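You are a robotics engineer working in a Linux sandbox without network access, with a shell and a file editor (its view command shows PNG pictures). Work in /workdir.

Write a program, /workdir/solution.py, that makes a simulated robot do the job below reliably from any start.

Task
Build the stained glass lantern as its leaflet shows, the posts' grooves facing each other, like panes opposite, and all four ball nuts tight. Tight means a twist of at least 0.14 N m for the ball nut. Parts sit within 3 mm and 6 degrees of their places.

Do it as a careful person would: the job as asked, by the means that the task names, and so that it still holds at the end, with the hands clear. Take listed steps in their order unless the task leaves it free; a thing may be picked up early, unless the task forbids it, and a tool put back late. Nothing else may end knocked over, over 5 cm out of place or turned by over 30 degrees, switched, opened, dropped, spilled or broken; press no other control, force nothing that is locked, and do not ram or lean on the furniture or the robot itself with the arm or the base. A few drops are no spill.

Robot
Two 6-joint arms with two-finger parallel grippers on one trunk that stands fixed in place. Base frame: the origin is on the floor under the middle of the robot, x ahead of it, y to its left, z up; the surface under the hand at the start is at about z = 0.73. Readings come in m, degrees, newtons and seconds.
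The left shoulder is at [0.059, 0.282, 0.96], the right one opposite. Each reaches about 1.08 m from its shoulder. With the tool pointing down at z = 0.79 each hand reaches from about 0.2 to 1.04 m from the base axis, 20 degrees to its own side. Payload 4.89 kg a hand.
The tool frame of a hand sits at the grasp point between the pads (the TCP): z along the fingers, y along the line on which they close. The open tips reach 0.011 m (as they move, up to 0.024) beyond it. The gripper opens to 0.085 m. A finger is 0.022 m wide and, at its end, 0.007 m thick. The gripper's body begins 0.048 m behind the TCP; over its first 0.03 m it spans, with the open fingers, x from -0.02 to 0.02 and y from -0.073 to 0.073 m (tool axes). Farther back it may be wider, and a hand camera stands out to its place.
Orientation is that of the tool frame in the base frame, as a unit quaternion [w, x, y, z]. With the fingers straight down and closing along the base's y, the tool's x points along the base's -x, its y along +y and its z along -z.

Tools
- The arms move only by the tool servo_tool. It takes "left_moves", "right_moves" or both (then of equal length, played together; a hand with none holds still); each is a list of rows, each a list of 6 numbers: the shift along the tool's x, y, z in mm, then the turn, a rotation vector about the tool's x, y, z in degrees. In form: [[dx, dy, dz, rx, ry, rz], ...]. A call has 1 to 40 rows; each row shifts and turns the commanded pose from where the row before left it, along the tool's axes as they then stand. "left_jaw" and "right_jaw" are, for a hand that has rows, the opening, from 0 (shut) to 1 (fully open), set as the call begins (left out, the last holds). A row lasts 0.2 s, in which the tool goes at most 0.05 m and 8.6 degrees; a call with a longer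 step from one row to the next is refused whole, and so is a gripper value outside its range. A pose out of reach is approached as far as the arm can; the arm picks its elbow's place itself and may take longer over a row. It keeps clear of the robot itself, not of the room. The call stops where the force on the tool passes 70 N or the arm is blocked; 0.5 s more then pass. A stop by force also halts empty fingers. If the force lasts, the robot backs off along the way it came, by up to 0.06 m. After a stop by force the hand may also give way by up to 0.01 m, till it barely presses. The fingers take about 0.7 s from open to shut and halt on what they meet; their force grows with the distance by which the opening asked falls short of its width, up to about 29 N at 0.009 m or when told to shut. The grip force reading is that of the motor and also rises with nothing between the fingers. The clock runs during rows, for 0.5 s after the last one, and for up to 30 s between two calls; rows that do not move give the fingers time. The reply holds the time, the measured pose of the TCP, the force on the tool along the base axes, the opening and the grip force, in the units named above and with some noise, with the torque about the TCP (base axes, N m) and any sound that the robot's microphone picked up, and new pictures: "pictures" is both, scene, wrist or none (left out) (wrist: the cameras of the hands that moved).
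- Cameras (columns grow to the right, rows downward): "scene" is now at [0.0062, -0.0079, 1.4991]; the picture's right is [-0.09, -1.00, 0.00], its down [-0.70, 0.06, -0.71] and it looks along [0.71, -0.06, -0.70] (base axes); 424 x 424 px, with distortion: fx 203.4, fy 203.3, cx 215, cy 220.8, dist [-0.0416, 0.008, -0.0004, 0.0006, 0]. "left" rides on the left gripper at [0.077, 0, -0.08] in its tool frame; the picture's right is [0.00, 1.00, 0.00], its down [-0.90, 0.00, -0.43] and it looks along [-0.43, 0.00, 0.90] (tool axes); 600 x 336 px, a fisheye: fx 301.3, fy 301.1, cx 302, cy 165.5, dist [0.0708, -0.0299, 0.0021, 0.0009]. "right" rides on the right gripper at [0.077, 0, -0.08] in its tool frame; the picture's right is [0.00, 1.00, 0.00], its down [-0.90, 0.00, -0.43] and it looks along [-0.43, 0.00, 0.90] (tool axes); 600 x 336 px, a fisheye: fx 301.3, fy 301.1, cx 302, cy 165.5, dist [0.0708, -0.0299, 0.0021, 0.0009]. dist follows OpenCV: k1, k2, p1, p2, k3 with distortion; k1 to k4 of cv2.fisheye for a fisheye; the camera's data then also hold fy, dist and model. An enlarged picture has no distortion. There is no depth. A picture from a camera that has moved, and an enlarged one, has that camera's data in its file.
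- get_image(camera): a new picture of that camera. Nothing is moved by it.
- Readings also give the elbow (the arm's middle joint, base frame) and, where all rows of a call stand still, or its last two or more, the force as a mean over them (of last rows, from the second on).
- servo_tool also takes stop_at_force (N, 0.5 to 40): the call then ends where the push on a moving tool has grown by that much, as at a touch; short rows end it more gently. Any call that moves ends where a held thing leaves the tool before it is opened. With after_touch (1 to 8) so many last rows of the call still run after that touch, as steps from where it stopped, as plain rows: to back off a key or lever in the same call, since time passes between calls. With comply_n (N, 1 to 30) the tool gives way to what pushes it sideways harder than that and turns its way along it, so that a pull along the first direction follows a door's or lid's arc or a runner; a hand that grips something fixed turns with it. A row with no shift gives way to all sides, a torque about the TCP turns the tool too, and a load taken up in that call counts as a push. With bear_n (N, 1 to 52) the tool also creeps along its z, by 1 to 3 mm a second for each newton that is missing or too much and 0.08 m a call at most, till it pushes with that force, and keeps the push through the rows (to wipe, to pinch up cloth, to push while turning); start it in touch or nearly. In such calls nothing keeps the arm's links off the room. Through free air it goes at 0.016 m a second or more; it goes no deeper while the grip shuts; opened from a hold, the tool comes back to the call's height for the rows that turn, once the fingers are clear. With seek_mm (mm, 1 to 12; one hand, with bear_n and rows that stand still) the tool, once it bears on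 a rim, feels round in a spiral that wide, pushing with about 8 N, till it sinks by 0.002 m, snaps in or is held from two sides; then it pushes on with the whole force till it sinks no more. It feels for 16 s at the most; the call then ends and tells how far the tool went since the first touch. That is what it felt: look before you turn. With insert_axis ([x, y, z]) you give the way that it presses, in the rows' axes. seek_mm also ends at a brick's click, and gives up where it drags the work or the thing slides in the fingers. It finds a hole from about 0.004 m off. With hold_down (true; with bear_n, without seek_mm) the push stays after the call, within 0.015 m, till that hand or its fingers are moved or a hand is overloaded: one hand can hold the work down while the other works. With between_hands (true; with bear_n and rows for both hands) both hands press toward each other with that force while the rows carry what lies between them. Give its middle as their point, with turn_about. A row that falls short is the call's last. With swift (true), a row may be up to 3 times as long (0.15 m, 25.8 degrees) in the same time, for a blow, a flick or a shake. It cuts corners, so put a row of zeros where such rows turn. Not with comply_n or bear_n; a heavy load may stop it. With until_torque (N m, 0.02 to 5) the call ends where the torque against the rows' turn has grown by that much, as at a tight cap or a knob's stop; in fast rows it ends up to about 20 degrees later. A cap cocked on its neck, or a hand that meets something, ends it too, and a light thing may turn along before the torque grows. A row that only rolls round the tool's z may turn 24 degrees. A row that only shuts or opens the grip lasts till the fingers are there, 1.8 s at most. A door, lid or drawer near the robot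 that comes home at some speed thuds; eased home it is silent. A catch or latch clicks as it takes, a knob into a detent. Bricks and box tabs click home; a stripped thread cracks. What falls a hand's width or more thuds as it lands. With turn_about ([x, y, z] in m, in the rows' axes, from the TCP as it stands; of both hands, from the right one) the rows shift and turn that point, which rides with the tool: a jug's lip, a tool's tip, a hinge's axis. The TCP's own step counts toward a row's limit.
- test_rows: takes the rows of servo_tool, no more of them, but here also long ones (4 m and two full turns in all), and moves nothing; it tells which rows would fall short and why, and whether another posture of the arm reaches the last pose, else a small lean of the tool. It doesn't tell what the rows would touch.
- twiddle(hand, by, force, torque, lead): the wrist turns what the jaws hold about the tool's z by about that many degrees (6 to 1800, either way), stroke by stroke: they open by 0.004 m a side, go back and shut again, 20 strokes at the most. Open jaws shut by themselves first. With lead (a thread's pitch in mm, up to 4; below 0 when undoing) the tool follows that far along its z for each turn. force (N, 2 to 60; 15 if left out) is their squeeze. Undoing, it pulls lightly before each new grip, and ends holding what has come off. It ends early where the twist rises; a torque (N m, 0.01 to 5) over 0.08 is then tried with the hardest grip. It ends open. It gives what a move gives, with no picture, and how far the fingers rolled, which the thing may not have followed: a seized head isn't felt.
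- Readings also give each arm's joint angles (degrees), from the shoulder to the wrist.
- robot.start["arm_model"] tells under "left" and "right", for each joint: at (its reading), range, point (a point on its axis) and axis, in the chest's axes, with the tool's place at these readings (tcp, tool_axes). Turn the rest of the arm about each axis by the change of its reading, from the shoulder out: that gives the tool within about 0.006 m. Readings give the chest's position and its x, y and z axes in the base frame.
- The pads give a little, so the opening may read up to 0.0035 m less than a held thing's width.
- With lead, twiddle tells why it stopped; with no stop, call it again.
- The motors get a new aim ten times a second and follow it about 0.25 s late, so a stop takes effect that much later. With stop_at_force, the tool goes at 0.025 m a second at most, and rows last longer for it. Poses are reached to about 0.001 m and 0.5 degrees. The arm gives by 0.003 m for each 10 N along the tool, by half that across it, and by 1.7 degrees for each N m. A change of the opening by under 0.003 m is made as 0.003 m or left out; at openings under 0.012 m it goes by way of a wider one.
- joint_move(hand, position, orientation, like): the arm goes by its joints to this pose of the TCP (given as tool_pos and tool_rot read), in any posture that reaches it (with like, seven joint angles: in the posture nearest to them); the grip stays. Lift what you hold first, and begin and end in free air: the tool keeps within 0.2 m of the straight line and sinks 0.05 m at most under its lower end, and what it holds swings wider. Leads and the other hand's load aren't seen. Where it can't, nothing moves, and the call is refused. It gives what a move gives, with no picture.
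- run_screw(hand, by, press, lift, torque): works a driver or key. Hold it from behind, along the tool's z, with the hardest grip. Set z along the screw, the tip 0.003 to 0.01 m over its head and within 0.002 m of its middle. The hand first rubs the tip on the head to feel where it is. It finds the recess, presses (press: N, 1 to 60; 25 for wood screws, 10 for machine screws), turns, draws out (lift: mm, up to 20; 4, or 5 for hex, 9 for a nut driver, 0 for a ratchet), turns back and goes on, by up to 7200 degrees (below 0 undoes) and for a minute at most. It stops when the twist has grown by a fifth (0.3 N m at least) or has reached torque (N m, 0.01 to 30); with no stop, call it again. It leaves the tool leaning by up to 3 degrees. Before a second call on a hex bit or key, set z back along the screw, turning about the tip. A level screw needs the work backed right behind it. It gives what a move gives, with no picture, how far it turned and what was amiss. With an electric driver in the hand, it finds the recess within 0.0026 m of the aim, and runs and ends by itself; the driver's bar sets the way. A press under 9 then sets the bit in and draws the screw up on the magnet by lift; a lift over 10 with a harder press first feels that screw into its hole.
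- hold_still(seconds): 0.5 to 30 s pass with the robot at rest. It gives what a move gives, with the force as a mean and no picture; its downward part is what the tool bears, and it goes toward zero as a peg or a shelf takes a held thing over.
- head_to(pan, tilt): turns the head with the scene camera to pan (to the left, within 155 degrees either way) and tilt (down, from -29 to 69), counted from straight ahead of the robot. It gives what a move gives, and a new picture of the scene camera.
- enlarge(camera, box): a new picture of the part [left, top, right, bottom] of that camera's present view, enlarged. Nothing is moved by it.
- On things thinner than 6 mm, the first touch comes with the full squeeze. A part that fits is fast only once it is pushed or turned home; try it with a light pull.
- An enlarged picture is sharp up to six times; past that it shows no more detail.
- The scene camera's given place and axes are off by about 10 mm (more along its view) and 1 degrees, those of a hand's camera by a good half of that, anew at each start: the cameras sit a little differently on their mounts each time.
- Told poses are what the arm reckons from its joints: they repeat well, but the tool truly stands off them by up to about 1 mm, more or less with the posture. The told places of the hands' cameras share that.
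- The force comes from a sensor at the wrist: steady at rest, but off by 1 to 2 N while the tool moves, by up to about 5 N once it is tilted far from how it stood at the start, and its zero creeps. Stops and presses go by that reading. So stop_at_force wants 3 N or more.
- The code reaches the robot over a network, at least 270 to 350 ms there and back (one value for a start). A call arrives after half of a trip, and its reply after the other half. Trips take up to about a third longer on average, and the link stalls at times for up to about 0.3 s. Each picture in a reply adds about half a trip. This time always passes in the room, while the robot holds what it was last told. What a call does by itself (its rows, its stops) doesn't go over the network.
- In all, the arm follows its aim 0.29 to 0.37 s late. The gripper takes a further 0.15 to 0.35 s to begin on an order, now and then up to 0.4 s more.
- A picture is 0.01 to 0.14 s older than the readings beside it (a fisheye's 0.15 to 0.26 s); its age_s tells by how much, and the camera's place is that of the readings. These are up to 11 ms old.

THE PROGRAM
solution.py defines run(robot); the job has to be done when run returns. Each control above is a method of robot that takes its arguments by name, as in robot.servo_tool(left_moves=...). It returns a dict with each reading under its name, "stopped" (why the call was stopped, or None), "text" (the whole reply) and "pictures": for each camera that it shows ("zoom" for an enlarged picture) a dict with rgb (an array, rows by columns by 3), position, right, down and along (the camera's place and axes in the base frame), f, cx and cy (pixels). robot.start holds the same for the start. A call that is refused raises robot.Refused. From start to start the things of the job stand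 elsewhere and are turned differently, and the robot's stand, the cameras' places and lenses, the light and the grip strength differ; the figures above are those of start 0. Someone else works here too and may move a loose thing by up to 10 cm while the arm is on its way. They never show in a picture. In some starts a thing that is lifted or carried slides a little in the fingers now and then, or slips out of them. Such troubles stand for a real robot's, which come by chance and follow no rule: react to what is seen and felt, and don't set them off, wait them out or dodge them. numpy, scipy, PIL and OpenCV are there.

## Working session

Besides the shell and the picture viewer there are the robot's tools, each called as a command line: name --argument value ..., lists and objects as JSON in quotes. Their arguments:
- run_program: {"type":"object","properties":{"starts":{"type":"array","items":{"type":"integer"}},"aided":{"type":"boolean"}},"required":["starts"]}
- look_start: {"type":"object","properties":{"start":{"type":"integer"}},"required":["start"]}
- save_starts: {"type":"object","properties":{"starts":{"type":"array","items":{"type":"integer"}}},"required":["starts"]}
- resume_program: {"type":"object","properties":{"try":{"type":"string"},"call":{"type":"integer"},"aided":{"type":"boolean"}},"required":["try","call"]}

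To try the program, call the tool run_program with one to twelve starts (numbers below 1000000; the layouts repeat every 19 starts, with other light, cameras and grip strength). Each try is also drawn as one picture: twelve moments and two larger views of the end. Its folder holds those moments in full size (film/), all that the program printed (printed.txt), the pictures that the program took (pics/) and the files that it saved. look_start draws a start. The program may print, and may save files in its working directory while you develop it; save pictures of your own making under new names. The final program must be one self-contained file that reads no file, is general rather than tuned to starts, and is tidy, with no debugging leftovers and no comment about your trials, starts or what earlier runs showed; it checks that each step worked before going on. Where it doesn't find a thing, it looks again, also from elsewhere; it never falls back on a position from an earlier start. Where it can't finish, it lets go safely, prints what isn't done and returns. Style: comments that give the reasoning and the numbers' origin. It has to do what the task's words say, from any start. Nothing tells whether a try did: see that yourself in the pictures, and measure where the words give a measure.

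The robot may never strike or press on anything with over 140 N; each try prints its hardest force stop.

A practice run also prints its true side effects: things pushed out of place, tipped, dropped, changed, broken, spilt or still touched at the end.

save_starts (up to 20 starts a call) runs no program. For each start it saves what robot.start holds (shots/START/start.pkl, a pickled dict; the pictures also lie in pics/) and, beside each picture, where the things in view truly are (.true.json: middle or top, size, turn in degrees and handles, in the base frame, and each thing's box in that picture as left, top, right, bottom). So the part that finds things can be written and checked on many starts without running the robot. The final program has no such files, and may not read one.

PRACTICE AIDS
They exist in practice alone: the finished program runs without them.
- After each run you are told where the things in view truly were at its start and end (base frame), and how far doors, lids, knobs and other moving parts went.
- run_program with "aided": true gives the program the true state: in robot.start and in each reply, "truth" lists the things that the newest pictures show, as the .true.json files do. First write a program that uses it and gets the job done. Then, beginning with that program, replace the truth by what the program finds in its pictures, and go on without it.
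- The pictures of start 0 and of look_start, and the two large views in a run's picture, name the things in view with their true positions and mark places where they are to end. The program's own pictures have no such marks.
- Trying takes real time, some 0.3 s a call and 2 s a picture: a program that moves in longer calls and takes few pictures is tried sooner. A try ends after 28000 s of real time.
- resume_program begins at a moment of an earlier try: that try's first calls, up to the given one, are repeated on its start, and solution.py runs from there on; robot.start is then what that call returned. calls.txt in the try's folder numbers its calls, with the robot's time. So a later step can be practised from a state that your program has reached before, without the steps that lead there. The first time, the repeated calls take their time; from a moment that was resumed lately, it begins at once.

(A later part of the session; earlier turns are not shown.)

run_program --starts '[110,111,112,113,114,115,116,117,118,119,120,121]'

```text
start 110: the program ran to its end; ended at 2424 s after 828 calls; force stops 0; side effects: none; picture: runs/030_start110/film.png
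truly, at the start (base frame, m): lantern base middle [0.754, -0.019, 0.805], turned -97.0 degrees; candle dish middle [0.881, -0.075, 0.736], turned -94.0 degrees; tea light middle [0.597, -0.348, 0.744], turned -50.0 degrees; grooved corner post middle [0.668, 0.237, 0.795], turned -155.0 degrees; grooved corner post middle [0.686, 0.197, 0.795], turned 115.0 degrees; grooved corner post middle [0.705, 0.157, 0.795], turned -65.0 degrees; grooved corner post middle [0.723, 0.117, 0.795], turned 115.0 degrees; tulip pane middle [0.785, 0.293, 0.794], turned -155.0 degrees; diamond pane middle [0.84, 0.173, 0.794], turned -155.0 degrees; tulip pane middle [0.804, 0.253, 0.794], turned -155.0 degrees; diamond pane middle [0.822, 0.213, 0.794], turned -155.0 degrees; top frame middle [0.814, -0.25, 0.756], turned 88.0 degrees; lantern roof middle [0.6, -0.001, 0.756], turned -96.0 degrees; ball nut middle [0.638, -0.157, 0.742], turned 96.0 degrees; ball nut middle [0.653, -0.294, 0.75], turned -27.0 degrees; ball nut middle [0.735, -0.152, 0.74], turned 57.0 degrees
truly, at the end (base frame, m): lantern base middle [0.754, -0.021, 0.805], turned -99.0 degrees; candle dish middle [0.755, -0.02, 0.758], turned -60.0 degrees; grooved corner post middle [0.806, 0.017, 0.807], turned 169.0 degrees; grooved corner post middle [0.703, -0.058, 0.807], turned -8.0 degrees; grooved corner post middle [0.717, 0.031, 0.807], turned -98.0 degrees; grooved corner post middle [0.792, -0.072, 0.807], turned 81.0 degrees; tulip pane middle [0.761, 0.024, 0.806], turned 172.0 degrees; diamond pane middle [0.711, -0.013, 0.806], turned -99.0 degrees; tulip pane middle [0.747, -0.064, 0.806], turned 171.0 degrees; diamond pane middle [0.799, -0.028, 0.806], turned -98.0 degrees; top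 frame middle [0.754, -0.02, 0.866], turned 81.0 degrees; lantern roof middle [0.754, -0.02, 0.89], turned -99.0 degrees; ball nut middle [0.717, 0.031, 0.882], turned 128.0 degrees; ball nut middle [0.703, -0.058, 0.882], turned -71.0 degrees; ball nut middle [0.792, -0.072, 0.882], turned 21.0 degrees; ball nut middle [0.806, 0.017, 0.882], turned -166.0 degrees
nut 1: it slipped out of the fingers
The lantern is built, and all four nuts are tight.

start 111: the program ran to its end; ended at 2291 s after 795 calls; force stops 0; side effects: none; picture: runs/030_start111/film.png
truly, at the start (base frame, m): lantern base middle [0.516, -0.033, 0.805], turned 165.0 degrees; candle dish middle [0.683, -0.417, 0.736], turned 141.0 degrees; tea light middle [0.575, -0.285, 0.748], turned -42.0 degrees; grooved corner post middle [0.602, 0.309, 0.795], turned 159.0 degrees; grooved corner post middle [0.586, 0.268, 0.795], turned 69.0 degrees; grooved corner post middle [0.57, 0.227, 0.795], turned -111.0 degrees; grooved corner post middle [0.554, 0.186, 0.795], turned 69.0 degrees; tulip pane middle [0.724, 0.263, 0.794], turned 159.0 degrees; diamond pane middle [0.676, 0.14, 0.794], turned 159.0 degrees; tulip pane middle [0.708, 0.222, 0.794], turned 159.0 degrees; diamond pane middle [0.692, 0.181, 0.794], turned 159.0 degrees; top frame middle [0.733, -0.207, 0.756], turned 90.0 degrees; lantern roof middle [0.533, -0.411, 0.756], turned 163.0 degrees; ball nut middle [0.698, -0.101, 0.74], turned -77.0 degrees; ball nut middle [0.763, -0.095, 0.74], turned -49.0 degrees; ball nut middle [0.471, -0.206, 0.74], turned -142.0 degrees
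truly, at the end (base frame, m): lantern base middle [0.515, -0.033, 0.805], turned 165.0 degrees; candle dish middle [0.515, -0.033, 0.758], turned 157.0 degrees; tea light middle [0.515, -0.032, 0.763], turned -39.0 degrees; grooved corner post middle [0.571, -0.001, 0.807], turned 165.0 degrees; grooved corner post middle [0.547, -0.088, 0.807], turned 75.0 degrees; grooved corner post middle [0.483, 0.023, 0.807], turned -104.0 degrees; grooved corner post middle [0.46, -0.065, 0.807], turned -14.0 degrees; tulip pane middle [0.559, -0.045, 0.806], turned 75.0 degrees; diamond pane middle [0.503, -0.076, 0.806], turned -14.0 degrees; tulip pane middle [0.471, -0.022, 0.806], turned 75.0 degrees; diamond pane middle [0.528, 0.01, 0.806], turned -15.0 degrees; top frame middle [0.515, -0.032, 0.866], turned 75.0 degrees; lantern roof middle [0.515, -0.031, 0.89], turned 165.0 degrees; ball nut middle [0.547, -0.088, 0.882], turned -94.0 degrees; ball nut middle [0.57, -0.001, 0.882], turned -74.0 degrees; ball nut middle [0.483, 0.022, 0.882], turned 28.0 degrees
The lantern is built, and all four nuts are tight.

start 112: the program ran to its end; ended at 2659 s after 1022 calls; force stops 0; side effects: none; picture: runs/030_start112/film.png
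truly, at the start (base frame, m): lantern base middle [0.548, -0.023, 0.805], turned 8.0 degrees; candle dish middle [0.378, 0.035, 0.736], turned -101.0 degrees; tea light middle [0.424, -0.172, 0.744], turned -59.0 degrees; grooved corner post middle [0.439, 0.243, 0.795], turned -158.0 degrees; grooved corner post middle [0.455, 0.202, 0.795], turned 112.0 degrees; grooved corner post middle [0.472, 0.161, 0.795], turned -68.0 degrees; grooved corner post middle [0.489, 0.121, 0.795], turned 112.0 degrees; tulip pane middle [0.558, 0.294, 0.794], turned -158.0 degrees; diamond pane middle [0.608, 0.172, 0.794], turned -158.0 degrees; tulip pane middle [0.575, 0.253, 0.794], turned -158.0 degrees; diamond pane middle [0.592, 0.212, 0.794], turned -158.0 degrees; top frame middle [0.633, -0.207, 0.756], turned 90.0 degrees; lantern roof middle [0.686, -0.076, 0.756], turned 58.0 degrees; ball nut middle [0.448, -0.397, 0.74], turned -175.0 degrees; ball nut middle [0.653, -0.379, 0.74], turned -55.0 degrees; ball nut middle [0.403, -0.241, 0.74], turned -145.0 degrees
truly, at the end (base frame, m): lantern base middle [0.547, -0.023, 0.805], turned 7.0 degrees; candle dish middle [0.547, -0.023, 0.758], turned -135.0 degrees; tea light middle [0.547, -0.024, 0.763], turned -67.0 degrees; grooved corner post middle [0.586, 0.027, 0.807], turned -173.0 degrees; grooved corner post middle [0.598, -0.062, 0.807], turned 98.0 degrees; grooved corner post middle [0.497, 0.015, 0.807], turned -82.0 degrees; grooved corner post middle [0.508, -0.074, 0.807], turned 7.0 degrees; tulip pane middle [0.541, 0.02, 0.806], turned -173.0 degrees; diamond pane middle [0.503, -0.03, 0.806], turned -83.0 degrees; tulip pane middle [0.553, -0.069, 0.806], turned -173.0 degrees; diamond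 pane middle [0.592, -0.018, 0.806], turned -82.0 degrees; top frame middle [0.547, -0.024, 0.866], turned 97.0 degrees; lantern roof middle [0.547, -0.024, 0.89], turned 97.0 degrees; ball nut middle [0.497, 0.016, 0.882], turned 5.0 degrees; ball nut middle [0.586, 0.027, 0.882], turned 163.0 degrees; ball nut middle [0.509, -0.074, 0.882], turned 17.0 degrees
nut 1: the nut 1 is no longer where it was
nut 1: it slipped out of the fingers
The lantern is built, and all four nuts are tight.

start 113: the program ran to its end; ended at 2381 s after 843 calls; force stops 0; side effects: none; picture: runs/030_start113/film.png
truly, at the start (base frame, m): lantern base middle [0.596, -0.04, 0.805], turned -80.0 degrees; candle dish middle [0.28, -0.19, 0.736], turned -123.0 degrees; tea light middle [0.54, -0.236, 0.748], turned -61.0 degrees; grooved corner post middle [0.481, 0.278, 0.795], turned 175.0 degrees; grooved corner post middle [0.477, 0.234, 0.795], turned 85.0 degrees; grooved corner post middle [0.473, 0.191, 0.795], turned -95.0 degrees; grooved corner post middle [0.469, 0.147, 0.795], turned 85.0 degrees; tulip pane middle [0.611, 0.268, 0.794], turned 175.0 degrees; diamond pane middle [0.599, 0.137, 0.794], turned 175.0 degrees; tulip pane middle [0.607, 0.224, 0.794], turned 175.0 degrees; diamond pane middle [0.603, 0.181, 0.794], turned 175.0 degrees; top frame middle [0.659, -0.252, 0.756], turned 90.0 degrees; lantern roof middle [0.344, -0.023, 0.756], turned 155.0 degrees; ball nut middle [0.38, -0.157, 0.74], turned -128.0 degrees; ball nut middle [0.455, -0.038, 0.74], turned -86.0 degrees; ball nut middle [0.467, -0.253, 0.75], turned -173.0 degrees
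truly, at the end (base frame, m): lantern base middle [0.596, -0.04, 0.805], turned -81.0 degrees; tea light middle [0.595, -0.04, 0.763], turned -66.0 degrees; grooved corner post middle [0.633, 0.012, 0.807], turned -169.0 degrees; grooved corner post middle [0.648, -0.077, 0.807], turned 99.0 degrees; grooved corner post middle [0.544, -0.003, 0.807], turned -81.0 degrees; grooved corner post middle [0.558, -0.092, 0.807], turned 9.0 degrees; tulip pane middle [0.588, 0.005, 0.806], turned -171.0 degrees; diamond pane middle [0.641, -0.033, 0.806], turned 99.0 degrees; tulip pane middle [0.603, -0.085, 0.806], turned -170.0 degrees; diamond pane middle [0.551, -0.048, 0.806], turned 99.0 degrees; top frame middle [0.595, -0.041, 0.866], turned 99.0 degrees; lantern roof middle [0.595, -0.041, 0.89], turned 100.0 degrees; ball nut middle [0.647, -0.077, 0.882], turned -144.0 degrees; ball nut middle [0.559, -0.092, 0.882], turned -179.0 degrees; ball nut middle [0.633, 0.011, 0.882], turned -27.0 degrees; ball nut middle [0.544, -0.003, 0.882], turned 134.0 degrees
The lantern is built, and all four nuts are tight.

start 114: the program ran to its end; ended at 2769 s after 991 calls; force stops 0; side effects: none; picture: runs/030_start114/film.png
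truly, at the start (base frame, m): lantern base middle [0.717, -0.031, 0.805], turned -94.0 degrees; candle dish middle [0.539, -0.066, 0.736], turned 128.0 degrees; tea light middle [0.866, 0.027, 0.738], turned -75.0 degrees; grooved corner post middle [0.602, 0.22, 0.795], turned -177.0 degrees; grooved corner post middle [0.604, 0.176, 0.795], turned 93.0 degrees; grooved corner post middle [0.607, 0.132, 0.795], turned -87.0 degrees; grooved corner post middle [0.609, 0.088, 0.795], turned 93.0 degrees; tulip pane middle [0.732, 0.229, 0.794], turned -177.0 degrees; diamond pane middle [0.739, 0.097, 0.794], turned -177.0 degrees; tulip pane middle [0.734, 0.185, 0.794], turned -177.0 degrees; diamond pane middle [0.736, 0.141, 0.794], turned -177.0 degrees; top frame middle [0.84, -0.194, 0.756], turned 87.0 degrees; lantern roof middle [0.698, -0.445, 0.756], turned -158.0 degrees; ball nut middle [0.623, -0.256, 0.74], turned 161.0 degrees; ball nut middle [0.921, -0.243, 0.74], turned -114.0 degrees; ball nut middle [0.921, -0.089, 0.74], turned -9.0 degrees
truly, at the end (base frame, m): lantern base middle [0.717, -0.031, 0.805], turned -95.0 degrees; candle dish middle [0.716, -0.032, 0.758], turned 167.0 degrees; grooved corner post middle [0.765, 0.01, 0.807], turned 174.0 degrees; grooved corner post middle [0.757, -0.08, 0.807], turned 85.0 degrees; grooved corner post middle [0.675, 0.017, 0.807], turned -93.0 degrees; grooved corner post middle [0.668, -0.073, 0.807], turned -5.0 degrees; tulip pane middle [0.72, 0.014, 0.806], turned 175.0 degrees; diamond pane middle [0.672, -0.028, 0.806], turned 85.0 degrees; tulip pane middle [0.713, -0.077, 0.806], turned 175.0 degrees; diamond pane middle [0.761, -0.035, 0.806], turned -94.0 degrees; top frame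 middle [0.717, -0.031, 0.866], turned 85.0 degrees; lantern roof middle [0.717, -0.031, 0.89], turned -95.0 degrees; ball nut middle [0.758, -0.08, 0.882], turned -48.0 degrees; ball nut middle [0.765, 0.01, 0.882], turned 176.0 degrees; ball nut middle [0.675, 0.017, 0.882], turned -173.0 degrees; ball nut middle [0.668, -0.072, 0.882], turned -83.0 degrees
nut 4: it slipped out of the fingers
nut 4: it slipped out of the fingers
roof: it slipped out of the fingers
The lantern is built, and all four nuts are tight.

start 115: the program ran to its end; ended at 2651 s after 888 calls; force stops 0; side effects: none; picture: runs/030_start115/film.png
truly, at the start (base frame, m): lantern base middle [0.707, -0.034, 0.805], turned 153.0 degrees; candle dish middle [0.548, -0.415, 0.736], turned 57.0 degrees; tea light middle [0.443, -0.089, 0.738], turned -102.0 degrees; grooved corner post middle [0.6, 0.265, 0.795], turned -170.0 degrees; grooved corner post middle [0.607, 0.222, 0.795], turned 100.0 degrees; grooved corner post middle [0.615, 0.178, 0.795], turned -80.0 degrees; grooved corner post middle [0.623, 0.135, 0.795], turned 100.0 degrees; tulip pane middle [0.727, 0.289, 0.794], turned -170.0 degrees; diamond pane middle [0.751, 0.159, 0.794], turned -170.0 degrees; tulip pane middle [0.735, 0.246, 0.794], turned -170.0 degrees; diamond pane middle [0.743, 0.203, 0.794], turned -170.0 degrees; top frame middle [0.733, -0.207, 0.756], turned 90.0 degrees; lantern roof middle [0.525, -0.226, 0.765], turned 53.0 degrees; ball nut middle [0.56, -0.004, 0.74], turned -64.0 degrees; ball nut middle [0.482, -0.308, 0.74], turned -127.0 degrees; ball nut middle [0.67, -0.368, 0.74], turned -106.0 degrees
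truly, at the end (base frame, m): lantern base middle [0.713, -0.031, 0.805], turned 148.0 degrees; candle dish middle [0.712, -0.031, 0.758], turned 50.0 degrees; tea light middle [0.713, -0.031, 0.763], turned -110.0 degrees; grooved corner post middle [0.775, -0.017, 0.807], turned 147.0 degrees; grooved corner post middle [0.727, -0.094, 0.807], turned 58.0 degrees; grooved corner post middle [0.699, 0.031, 0.807], turned -122.0 degrees; grooved corner post middle [0.651, -0.045, 0.807], turned -32.0 degrees; tulip pane middle [0.674, -0.006, 0.806], turned -122.0 degrees; diamond pane middle [0.689, -0.069, 0.806], turned -33.0 degrees; tulip pane middle [0.751, -0.056, 0.806], turned -123.0 degrees; diamond pane middle [0.736, 0.007, 0.806], turned -32.0 degrees; top frame middle [0.713, -0.032, 0.866], turned 57.0 degrees; lantern roof middle [0.713, -0.031, 0.89], turned 57.0 degrees; ball nut middle [0.699, 0.031, 0.882], turned 116.0 degrees; ball nut middle [0.727, -0.093, 0.882], turned 100.0 degrees; ball nut middle [0.651, -0.045, 0.882], turned 52.0 degrees
post 1: the post 1 sticks on its way down
nut 3: it slipped out of the fingers
The lantern is built, and all four nuts are tight.

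start 116: the program ran to its end; ended at 2342 s after 794 calls; force stops 0; side effects: none; picture: runs/030_start116/film.png
truly, at the start (base frame, m): lantern base middle [0.534, -0.121, 0.805], turned -84.0 degrees; candle dish middle [0.58, -0.535, 0.736], turned 161.0 degrees; tea light middle [0.391, -0.3, 0.738], turned -142.0 degrees; grooved corner post middle [0.486, 0.159, 0.795], turned -167.0 degrees; grooved corner post middle [0.495, 0.116, 0.795], turned 103.0 degrees; grooved corner post middle [0.505, 0.073, 0.795], turned -77.0 degrees; grooved corner post middle [0.514, 0.03, 0.795], turned 103.0 degrees; tulip pane middle [0.612, 0.188, 0.794], turned -167.0 degrees; diamond pane middle [0.641, 0.06, 0.794], turned -167.0 degrees; tulip pane middle [0.622, 0.145, 0.794], turned -167.0 degrees; diamond pane middle [0.631, 0.103, 0.794], turned -167.0 degrees; top frame middle [0.633, -0.307, 0.756], turned 90.0 degrees; lantern roof middle [0.424, -0.401, 0.764], turned -37.0 degrees; ball nut middle [0.664, -0.216, 0.74], turned -31.0 degrees; ball nut middle [0.73, -0.211, 0.74], turned -14.0 degrees; ball nut middle [0.408, -0.224, 0.74], turned 34.0 degrees
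truly, at the end (base frame, m): lantern base middle [0.534, -0.121, 0.805], turned -83.0 degrees; candle dish middle [0.534, -0.121, 0.758], turned -135.0 degrees; tea light middle [0.534, -0.121, 0.763], turned -134.0 degrees; grooved corner post middle [0.573, -0.07, 0.807], turned -173.0 degrees; grooved corner post middle [0.584, -0.16, 0.807], turned 97.0 degrees; grooved corner post middle [0.484, -0.082, 0.807], turned -81.0 degrees; grooved corner post middle [0.495, -0.171, 0.807], turned 6.0 degrees; tulip pane middle [0.529, -0.076, 0.806], turned -173.0 degrees; diamond pane middle [0.49, -0.127, 0.806], turned 97.0 degrees; tulip pane middle [0.54, -0.165, 0.806], turned -173.0 degrees; diamond pane middle [0.579, -0.114, 0.806], turned -83.0 degrees; top frame middle [0.534, -0.121, 0.866], turned 97.0 degrees; lantern roof middle [0.534, -0.122, 0.89], turned 7.0 degrees; ball nut middle [0.573, -0.071, 0.882], turned -100.0 degrees; ball nut middle [0.584, -0.16, 0.882], turned -99.0 degrees; ball nut middle [0.495, -0.171, 0.882], turned -126.0 degrees
The lantern is built, and all four nuts are tight.

start 117: the program ran to its end; ended at 2458 s after 867 calls; force stops 0; side effects: none; picture: runs/030_start117/film.png
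truly, at the start (base frame, m): lantern base middle [0.84, -0.022, 0.805], turned -94.0 degrees; candle dish middle [0.721, -0.311, 0.742], turned -134.0 degrees; tea light middle [0.813, -0.131, 0.745], turned -114.0 degrees; grooved corner post middle [0.722, 0.287, 0.795], turned 177.0 degrees; grooved corner post middle [0.719, 0.243, 0.795], turned 87.0 degrees; grooved corner post middle [0.717, 0.199, 0.795], turned -93.0 degrees; grooved corner post middle [0.714, 0.155, 0.795], turned 87.0 degrees; tulip pane middle [0.852, 0.282, 0.794], turned 177.0 degrees; diamond pane middle [0.844, 0.15, 0.794], turned 177.0 degrees; tulip pane middle [0.849, 0.238, 0.794], turned 177.0 degrees; diamond pane middle [0.847, 0.194, 0.794], turned 177.0 degrees; top frame middle [0.933, -0.207, 0.756], turned 90.0 degrees; lantern roof middle [0.758, -0.434, 0.756], turned 36.0 degrees; ball nut middle [0.954, -0.403, 0.74], turned -17.0 degrees; ball nut middle [0.968, -0.364, 0.74], turned -101.0 degrees; ball nut middle [1.032, -0.328, 0.74], turned 45.0 degrees
truly, at the end (base frame, m): lantern base middle [0.765, 0.01, 0.805], turned -72.0 degrees; candle dish middle [0.765, 0.01, 0.758], turned -112.0 degrees; tea light middle [0.765, 0.01, 0.763], turned -125.0 degrees; grooved corner post middle [0.794, 0.067, 0.807], turned -163.0 degrees; grooved corner post middle [0.736, -0.047, 0.807], turned 17.0 degrees; grooved corner post middle [0.708, 0.039, 0.807], turned -71.0 degrees; grooved corner post middle [0.821, -0.019, 0.807], turned 108.0 degrees; tulip pane middle [0.751, 0.054, 0.806], turned -162.0 degrees; diamond pane middle [0.723, -0.004, 0.806], turned 108.0 degrees; tulip pane middle [0.778, -0.032, 0.806], turned -162.0 degrees; diamond pane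 middle [0.808, 0.024, 0.806], turned 108.0 degrees; top frame middle [0.764, 0.01, 0.866], turned 108.0 degrees; lantern roof middle [0.764, 0.01, 0.89], turned 108.0 degrees; ball nut middle [0.708, 0.039, 0.882], turned 10.0 degrees; ball nut middle [0.794, 0.067, 0.882], turned -38.0 degrees; ball nut middle [0.822, -0.019, 0.882], turned -14.0 degrees
The lantern is built, and all four nuts are tight.

start 118: the program ran to its end; ended at 2523 s after 877 calls; force stops 0; side effects: none; picture: runs/030_start118/film.png
truly, at the start (base frame, m): lantern base middle [0.605, -0.073, 0.805], turned -4.0 degrees; candle dish middle [0.614, -0.26, 0.746], turned -60.0 degrees; tea light middle [0.821, -0.448, 0.738], turned -68.0 degrees; grooved corner post middle [0.539, 0.221, 0.795], turned 174.0 degrees; grooved corner post middle [0.535, 0.177, 0.795], turned 84.0 degrees; grooved corner post middle [0.53, 0.134, 0.795], turned -96.0 degrees; grooved corner post middle [0.526, 0.09, 0.795], turned 84.0 degrees; tulip pane middle [0.669, 0.21, 0.794], turned 174.0 degrees; diamond pane middle [0.656, 0.079, 0.794], turned 174.0 degrees; tulip pane middle [0.664, 0.166, 0.794], turned 174.0 degrees; diamond pane middle [0.66, 0.122, 0.794], turned 174.0 degrees; top frame middle [0.74, -0.239, 0.756], turned 92.0 degrees; lantern roof middle [0.383, -0.169, 0.756], turned -115.0 degrees; ball nut middle [0.576, -0.401, 0.739], turned -46.0 degrees; ball nut middle [0.758, -0.36, 0.75], turned -69.0 degrees; ball nut middle [0.567, -0.189, 0.75], turned -163.0 degrees
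truly, at the end (base frame, m): lantern base middle [0.605, -0.073, 0.805], turned -4.0 degrees; candle dish middle [0.605, -0.073, 0.758], turned -42.0 degrees; tea light middle [0.605, -0.073, 0.763], turned -43.0 degrees; grooved corner post middle [0.653, -0.031, 0.807], turned 176.0 degrees; grooved corner post middle [0.646, -0.121, 0.807], turned 85.0 degrees; grooved corner post middle [0.564, -0.025, 0.807], turned -94.0 degrees; grooved corner post middle [0.557, -0.114, 0.807], turned -3.0 degrees; tulip pane middle [0.609, -0.029, 0.806], turned 176.0 degrees; diamond pane middle [0.56, -0.069, 0.806], turned 85.0 degrees; tulip pane middle [0.601, -0.117, 0.806], turned 175.0 degrees; diamond pane middle [0.65, -0.076, 0.806], turned 85.0 degrees; top frame middle [0.605, -0.073, 0.866], turned 86.0 degrees; lantern roof middle [0.604, -0.074, 0.89], turned -94.0 degrees; ball nut middle [0.563, -0.025, 0.882], turned 50.0 degrees; ball nut middle [0.653, -0.031, 0.882], turned -150.0 degrees; ball nut middle [0.647, -0.121, 0.882], turned 17.0 degrees
nut 4: it slipped out of the fingers
nut 3: it slipped out of the fingers
The lantern is built, and all four nuts are tight.

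start 119: the program ran to its end; ended at 2402 s after 822 calls; force stops 0; side effects: none; picture: runs/030_start119/film.png
truly, at the start (base frame, m): lantern base middle [0.679, -0.02, 0.805], turned -3.0 degrees; candle dish middle [0.43, -0.273, 0.736], turned 29.0 degrees; tea light middle [0.682, -0.16, 0.748], turned -56.0 degrees; grooved corner post middle [0.649, 0.239, 0.795], turned -175.0 degrees; grooved corner post middle [0.653, 0.195, 0.795], turned 95.0 degrees; grooved corner post middle [0.657, 0.151, 0.795], turned -85.0 degrees; grooved corner post middle [0.661, 0.107, 0.795], turned 95.0 degrees; tulip pane middle [0.778, 0.253, 0.794], turned -175.0 degrees; diamond pane middle [0.79, 0.121, 0.794], turned -175.0 degrees; tulip pane middle [0.782, 0.209, 0.794], turned -175.0 degrees; diamond pane middle [0.786, 0.165, 0.794], turned -175.0 degrees; top frame middle [0.783, -0.207, 0.756], turned 90.0 degrees; lantern roof middle [0.833, -0.011, 0.756], turned -164.0 degrees; ball nut middle [0.829, -0.365, 0.74], turned 119.0 degrees; ball nut middle [0.541, -0.128, 0.74], turned -171.0 degrees; ball nut middle [0.873, -0.141, 0.74], turned 14.0 degrees
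truly, at the end (base frame, m): lantern base middle [0.678, -0.02, 0.805], turned -4.0 degrees; candle dish middle [0.678, -0.02, 0.758], turned 71.0 degrees; tea light middle [0.678, -0.019, 0.763], turned -14.0 degrees; grooved corner post middle [0.726, 0.022, 0.807], turned 176.0 degrees; grooved corner post middle [0.72, -0.068, 0.807], turned 85.0 degrees; grooved corner post middle [0.636, 0.028, 0.807], turned -93.0 degrees; grooved corner post middle [0.63, -0.062, 0.807], turned -5.0 degrees; tulip pane middle [0.682, 0.025, 0.806], turned 176.0 degrees; diamond pane middle [0.634, -0.017, 0.806], turned 86.0 degrees; tulip pane middle [0.675, -0.066, 0.806], turned 176.0 degrees; diamond pane middle [0.724, -0.024, 0.806], turned 86.0 degrees; top frame middle [0.678, -0.02, 0.866], turned 86.0 degrees; lantern roof middle [0.677, -0.019, 0.89], turned 176.0 degrees; ball nut middle [0.726, 0.022, 0.882], turned -133.0 degrees; ball nut middle [0.72, -0.068, 0.882], turned 2.0 degrees; ball nut middle [0.636, 0.028, 0.882], turned -115.0 degrees
The lantern is built, and all four nuts are tight.

start 120: the program ran to its end; ended at 2351 s after 816 calls; force stops 0; side effects: none; picture: runs/030_start120/film.png
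truly, at the start (base frame, m): lantern base middle [0.627, -0.076, 0.805], turned 82.0 degrees; candle dish middle [0.554, -0.278, 0.746], turned 42.0 degrees; tea light middle [0.505, -0.03, 0.738], turned 34.0 degrees; grooved corner post middle [0.604, 0.248, 0.795], turned 162.0 degrees; grooved corner post middle [0.59, 0.206, 0.795], turned 72.0 degrees; grooved corner post middle [0.576, 0.164, 0.795], turned -108.0 degrees; grooved corner post middle [0.562, 0.122, 0.795], turned 72.0 degrees; tulip pane middle [0.728, 0.208, 0.794], turned 162.0 degrees; diamond pane middle [0.686, 0.083, 0.794], turned 162.0 degrees; tulip pane middle [0.714, 0.166, 0.794], turned 162.0 degrees; diamond pane middle [0.7, 0.125, 0.794], turned 162.0 degrees; top frame middle [0.723, -0.288, 0.756], turned 100.0 degrees; lantern roof middle [0.68, -0.456, 0.764], turned -118.0 degrees; ball nut middle [0.802, -0.413, 0.75], turned -122.0 degrees; ball nut middle [0.739, -0.157, 0.74], turned 104.0 degrees; ball nut middle [0.466, -0.364, 0.74], turned -143.0 degrees
truly, at the end (base frame, m): lantern base middle [0.626, -0.076, 0.805], turned 82.0 degrees; candle dish middle [0.626, -0.076, 0.758], turned 74.0 degrees; tea light middle [0.627, -0.077, 0.763], turned 55.0 degrees; grooved corner post middle [0.677, -0.038, 0.807], turned 171.0 degrees; grooved corner post middle [0.665, -0.127, 0.807], turned 81.0 degrees; grooved corner post middle [0.588, -0.025, 0.807], turned -97.0 degrees; grooved corner post middle [0.575, -0.114, 0.807], turned -7.0 degrees; tulip pane middle [0.671, -0.083, 0.806], turned 82.0 degrees; diamond pane middle [0.62, -0.12, 0.806], turned 172.0 degrees; tulip pane middle [0.582, -0.07, 0.806], turned 82.0 degrees; diamond pane middle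 [0.633, -0.031, 0.806], turned 172.0 degrees; top frame middle [0.627, -0.077, 0.866], turned 82.0 degrees; lantern roof middle [0.627, -0.077, 0.89], turned -98.0 degrees; ball nut middle [0.575, -0.114, 0.882], turned -94.0 degrees; ball nut middle [0.677, -0.038, 0.882], turned -135.0 degrees; ball nut middle [0.588, -0.025, 0.882], turned -60.0 degrees
dish: the dish is no longer where it was
The lantern is built, and all four nuts are tight.

start 121: the program ran to its end; ended at 2595 s after 951 calls; force stops 0; side effects: none; picture: runs/030_start121/film.png
truly, at the start (base frame, m): lantern base middle [0.691, -0.058, 0.805], turned -175.0 degrees; candle dish middle [0.462, -0.368, 0.745], turned 179.0 degrees; tea light middle [0.726, -0.389, 0.748], turned 28.0 degrees; grooved corner post middle [0.538, 0.233, 0.795], turned 175.0 degrees; grooved corner post middle [0.534, 0.189, 0.795], turned 85.0 degrees; grooved corner post middle [0.53, 0.146, 0.795], turned -95.0 degrees; grooved corner post middle [0.526, 0.102, 0.795], turned 85.0 degrees; tulip pane middle [0.667, 0.223, 0.794], turned 175.0 degrees; diamond pane middle [0.655, 0.091, 0.794], turned 175.0 degrees; tulip pane middle [0.663, 0.179, 0.794], turned 175.0 degrees; diamond pane middle [0.659, 0.135, 0.794], turned 175.0 degrees; top frame middle [0.658, -0.259, 0.756], turned 93.0 degrees; lantern roof middle [0.523, -0.209, 0.766], turned -180.0 degrees; ball nut middle [0.683, -0.455, 0.74], turned 39.0 degrees; ball nut middle [0.614, -0.455, 0.74], turned -87.0 degrees; ball nut middle [0.47, -0.139, 0.74], turned -156.0 degrees
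truly, at the end (base frame, m): lantern base middle [0.668, -0.051, 0.805], turned -166.0 degrees; tea light middle [0.668, -0.051, 0.763], turned 26.0 degrees; grooved corner post middle [0.701, 0.003, 0.807], turned -164.0 degrees; grooved corner post middle [0.722, -0.084, 0.807], turned 103.0 degrees; grooved corner post middle [0.614, -0.018, 0.807], turned -77.0 degrees; grooved corner post middle [0.635, -0.105, 0.807], turned 12.0 degrees; tulip pane middle [0.657, -0.008, 0.806], turned -166.0 degrees; diamond pane middle [0.712, -0.041, 0.806], turned 103.0 degrees; tulip pane middle [0.679, -0.094, 0.806], turned -166.0 degrees; diamond pane middle [0.625, -0.062, 0.806], turned 104.0 degrees; top frame middle [0.668, -0.051, 0.866], turned 103.0 degrees; lantern roof middle [0.668, -0.052, 0.89], turned -167.0 degrees; ball nut middle [0.722, -0.084, 0.882], turned -124.0 degrees; ball nut middle [0.613, -0.018, 0.882], turned 37.0 degrees; ball nut middle [0.701, 0.003, 0.882], turned 10.0 degrees; ball nut middle [0.634, -0.105, 0.882], turned -4.0 degrees
dish: it slipped out of the fingers
nut 2: it slipped out of the fingers
The lantern is built, and all four nuts are tight.
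```

```bash
cd /workdir; ls -la . src dev; wc -l src/*; cat dev/build.sh; grep -n "log(\|save_state(" src/*.py
```

```text
.:
total 184
drwxr-xr-x   9 agent agent   4096 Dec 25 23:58 .
drwxr-xr-x  22 root  root    4096 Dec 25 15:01 ..
drwxr-xr-x   2 agent agent   4096 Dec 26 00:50 dev
drwxr-xr-x   2 agent agent   4096 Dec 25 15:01 pics
drwxr-xr-x 146 agent agent   4096 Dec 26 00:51 runs
drwxr-xr-x  24 agent agent   4096 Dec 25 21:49 shots
-rw-r--r--   1 agent agent 147176 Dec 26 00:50 solution.py
drwxr-xr-x   2 agent agent   4096 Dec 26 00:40 src
drwxr-xr-x   3 agent agent   4096 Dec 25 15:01 start0
drwxr-xr-x   2 agent agent   4096 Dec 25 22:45 view

dev:
total 360
drwxr-xr-x 2 agent agent 4096 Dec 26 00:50 .
drwxr-xr-x 9 agent agent 4096 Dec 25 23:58 ..
-rw-r--r-- 1 agent agent  702 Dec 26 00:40 _res.py
-rwxr-xr-x 1 agent agent  111 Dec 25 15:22 build.sh
-rw-r--r-- 1 agent agent  856 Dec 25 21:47 c1.py
-rw-r--r-- 1 agent agent  455 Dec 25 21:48 c2.py
-rw-r--r-- 1 agent agent  641 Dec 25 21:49 c3.py
-rw-r--r-- 1 agent agent  877 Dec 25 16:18 d1.py
-rw-r--r-- 1 agent agent  801 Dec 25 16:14 d2.py
-rw-r--r-- 1 agent agent  425 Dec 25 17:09 ed.py
-rw-r--r-- 1 agent agent 3980 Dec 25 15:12 fit0.py
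-rw-r--r-- 1 agent agent  931 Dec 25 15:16 grip.py
-rw-r--r-- 1 agent agent 8238 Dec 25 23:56 hook.py
-rwxr-xr-x 1 agent agent  288 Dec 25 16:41 lg.sh
-rw-r--r-- 1 agent agent 3524 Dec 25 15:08 lib0.py
-rw-r--r-- 1 agent agent  353 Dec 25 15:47 load.py
-rw-r--r-- 1 agent agent  578 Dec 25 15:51 m1.py
-rw-r--r-- 1 agent agent 1765 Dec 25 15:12 meas1.py
-rw-r--r-- 1 agent agent 3512 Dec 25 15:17 meas2.py
-rw-r--r-- 1 agent agent 1651 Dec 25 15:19 meas3.py
-rw-r--r-- 1 agent agent  853 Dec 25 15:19 meas4.py
-rw-r--r-- 1 agent agent 1834 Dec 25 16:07 meas5.py
-rwxr-xr-x 1 agent agent  861 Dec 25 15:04 mont.py
-rw-r--r-- 1 agent agent  789 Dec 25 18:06 n1.py
-rw-r--r-- 1 agent agent  898 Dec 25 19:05 n10.py
-rw-r--r-- 1 agent agent  421 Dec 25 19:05 n2.py
-rw-r--r-- 1 agent agent 2243 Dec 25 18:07 n3.py
-rw-r--r-- 1 agent agent  328 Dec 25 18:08 n4.py
-rw-r--r-- 1 agent agent  710 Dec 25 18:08 n5.py
-rw-r--r-- 1 agent agent  518 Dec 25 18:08 n6.py
-rw-r--r-- 1 agent agent  631 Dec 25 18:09 n7.py
-rw-r--r-- 1 agent agent 1123 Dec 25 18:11 n8.py
-rw-r--r-- 1 agent agent  674 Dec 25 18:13 n9.py
-rw-r--r-- 1 agent agent 1023 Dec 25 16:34 p1.py
-rw-r--r-- 1 agent agent 2625 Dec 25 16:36 p2.py
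-rw-r--r-- 1 agent agent  937 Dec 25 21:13 p20.py
-rw-r--r-- 1 agent agent  714 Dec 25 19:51 p21.py
-rw-r--r-- 1 agent agent  964 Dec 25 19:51 p22.py
-rw-r--r-- 1 agent agent  900 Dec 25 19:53 p23.py
-rw-r--r-- 1 agent agent  857 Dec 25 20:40 p24.py
-rw-r--r-- 1 agent agent  376 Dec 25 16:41 p3.py
-rw-r--r-- 1 agent agent  651 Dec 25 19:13 q1.py
-rw-r--r-- 1 agent agent  607 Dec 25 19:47 q10.py
-rw-r--r-- 1 agent agent 1888 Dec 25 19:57 q11.py
-rw-r--r-- 1 agent agent 1203 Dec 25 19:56 q12.py
-rw-r--r-- 1 agent agent  816 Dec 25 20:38 q13.py
-rw-r--r-- 1 agent agent  848 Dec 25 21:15 q14.py
-rw-r--r-- 1 agent agent  485 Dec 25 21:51 q15.py
-rw-r--r-- 1 agent agent  563 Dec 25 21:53 q16.py
-rw-r--r-- 1 agent agent  581 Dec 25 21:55 q17.py
-rw-r--r-- 1 agent agent 1153 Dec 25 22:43 q18.py
-rw-r--r-- 1 agent agent 1263 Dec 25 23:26 q19.py
-rw-r--r-- 1 agent agent  720 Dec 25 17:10 q2.py
-rw-r--r-- 1 agent agent 1007 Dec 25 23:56 q20.py
-rw-r--r-- 1 agent agent 1738 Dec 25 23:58 q21.py
-rw-r--r-- 1 agent agent  257 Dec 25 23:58 q22.py
-rw-r--r-- 1 agent agent 1387 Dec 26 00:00 q23.py
-rw-r--r-- 1 agent agent 1643 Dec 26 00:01 q24.py
-rw-r--r-- 1 agent agent  772 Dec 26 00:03 q25.py
-rw-r--r-- 1 agent agent 1007 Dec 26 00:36 q26.py
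-rw-r--r-- 1 agent agent  836 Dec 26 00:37 q27.py
-rw-r--r-- 1 agent agent 1258 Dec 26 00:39 q28.py
-rw-r--r-- 1 agent agent  607 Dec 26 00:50 q29.py
-rw-r--r-- 1 agent agent 1322 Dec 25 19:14 q5.py
-rw-r--r-- 1 agent agent  360 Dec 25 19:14 q6.py
-rw-r--r-- 1 agent agent  417 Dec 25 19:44 q7.py
-rw-r--r-- 1 agent agent  514 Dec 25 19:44 q8.py
-rw-r--r-- 1 agent agent  649 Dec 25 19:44 q9.py
-rwxr-xr-x 1 agent agent  497 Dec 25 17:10 res.sh
-rw-r--r-- 1 agent agent 1375 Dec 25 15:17 room.py
-rw-r--r-- 1 agent agent  468 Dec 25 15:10 showlog.py
-rw-r--r-- 1 agent agent  214 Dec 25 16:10 st.py
-rw-r--r-- 1 agent agent 2306 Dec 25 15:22 t1.py
-rw-r--r-- 1 agent agent 1278 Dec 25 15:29 t2.py
-rw-r--r-- 1 agent agent  629 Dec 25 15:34 t3.py
-rw-r--r-- 1 agent agent  692 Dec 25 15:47 t4.py
-rw-r--r-- 1 agent agent  414 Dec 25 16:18 t5.py
-rw-r--r-- 1 agent agent  427 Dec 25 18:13 t6.py
-rw-r--r-- 1 agent agent 2585 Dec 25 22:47 t7.py
-rw-r--r-- 1 agent agent 1625 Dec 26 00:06 t8.py
-rw-r--r-- 1 agent agent  630 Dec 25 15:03 truth.py
-rw-r--r-- 1 agent agent  685 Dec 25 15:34 v1.py
-rw-r--r-- 1 agent agent 1340 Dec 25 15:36 v2.py
-rw-r--r-- 1 agent agent 2449 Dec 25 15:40 v3.py
-rw-r--r-- 1 agent agent 1007 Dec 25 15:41 v4.py
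-rw-r--r-- 1 agent agent  681 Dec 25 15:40 v5.py
-rw-r--r-- 1 agent agent  311 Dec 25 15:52 v6.py
-rw-r--r-- 1 agent agent 1089 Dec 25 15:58 v7.py

src:
total 168
drwxr-xr-x 2 agent agent  4096 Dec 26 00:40 .
drwxr-xr-x 9 agent agent  4096 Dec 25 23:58 ..
-rw-r--r-- 1 agent agent  4741 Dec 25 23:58 a_geom.py
-rw-r--r-- 1 agent agent  5605 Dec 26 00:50 b_parts.py
-rw-r--r-- 1 agent agent  8023 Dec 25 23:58 c_vision.py
-rw-r--r-- 1 agent agent  5214 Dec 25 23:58 d_arm.py
-rw-r--r-- 1 agent agent 13679 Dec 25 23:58 e_hand.py
-rw-r--r-- 1 agent agent  9867 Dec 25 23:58 f_survey.py
-rw-r--r-- 1 agent agent 30062 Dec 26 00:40 g_kinds.py
-rw-r--r-- 1 agent agent 17192 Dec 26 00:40 h_scene.py
-rw-r--r-- 1 agent agent 16953 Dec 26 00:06 i_handling.py
-rw-r--r-- 1 agent agent 23986 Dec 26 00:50 j_job.py
-rw-r--r-- 1 agent agent  1031 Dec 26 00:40 k_run.py
   157 src/a_geom.py
    98 src/b_parts.py
   145 src/c_vision.py
   117 src/d_arm.py
   243 src/e_hand.py
   168 src/f_survey.py
   489 src/g_kinds.py
   309 src/h_scene.py
   291 src/i_handling.py
   448 src/j_job.py
    24 src/k_run.py
  2489 total
#!/bin/bash
# usage: build.sh [extra files]  -> solution.py
cd /workdir; cat src/[a-y]_*.py "$@" > solution.py
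src/c_vision.py:14:        self.logs = np.log(cv2.GaussianBlur(self.rgb.astype(np.float32), (0, 0), 0.8) + 25)
src/e_hand.py:160:            log(' tight leg', len(leg), pp(leg[-1])) if by_feel else None
src/e_hand.py:177:            log(' back out', room, len(steps))
src/f_survey.py:8:    logs = np.log(cv2.GaussianBlur(rgb.astype(np.float32), (0, 0), 1.2) + 45)
src/h_scene.py:221:        log(' leaning', part.name, '%.2f' % quality, quality and pp(T))
src/h_scene.py:265:            log(' odd', pp(odd[0]), '%.2f' % odd[1])
src/i_handling.py:49:        log(' short', '%.1f' % short, grasp[1:], hand.stopped is not None)
src/i_handling.py:286:                log(' shoved', way, far, F(hand))
src/j_job.py:196:        log(' touch', '%.2f' % (self.height(hand, part, seat) - entry), at(part.held))
src/j_job.py:242:            log(' twiddle', '%.1f %d' % (hand.pose[2, 3], hand.arm.joints(hand.pose)[5]), [l for l in hand.text.split('\n') if not l.startswith(('left_', 'right_', 'chest', 'head', 'time'))])
src/j_job.py:261:                log(' grooves', evidence)
src/j_job.py:263:            log(' sits', part.name, 'q %.2f' % quality, at(inv(T) @ found), rotvec(inv(T) @ found))
src/j_job.py:343:                log('#####', part.name)
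src/j_job.py:346:                save_state(self, part.name)
src/j_job.py:349:                log('TROUBLE', part.name, trouble, pp(self.active.pose))
src/j_job.py:361:            log(' twist', post.name, '%.1f q %.2f' % (yaw_of(inv(seat) @ T), quality))
src/j_job.py:431:        log(' slid', way, F(hand))
```

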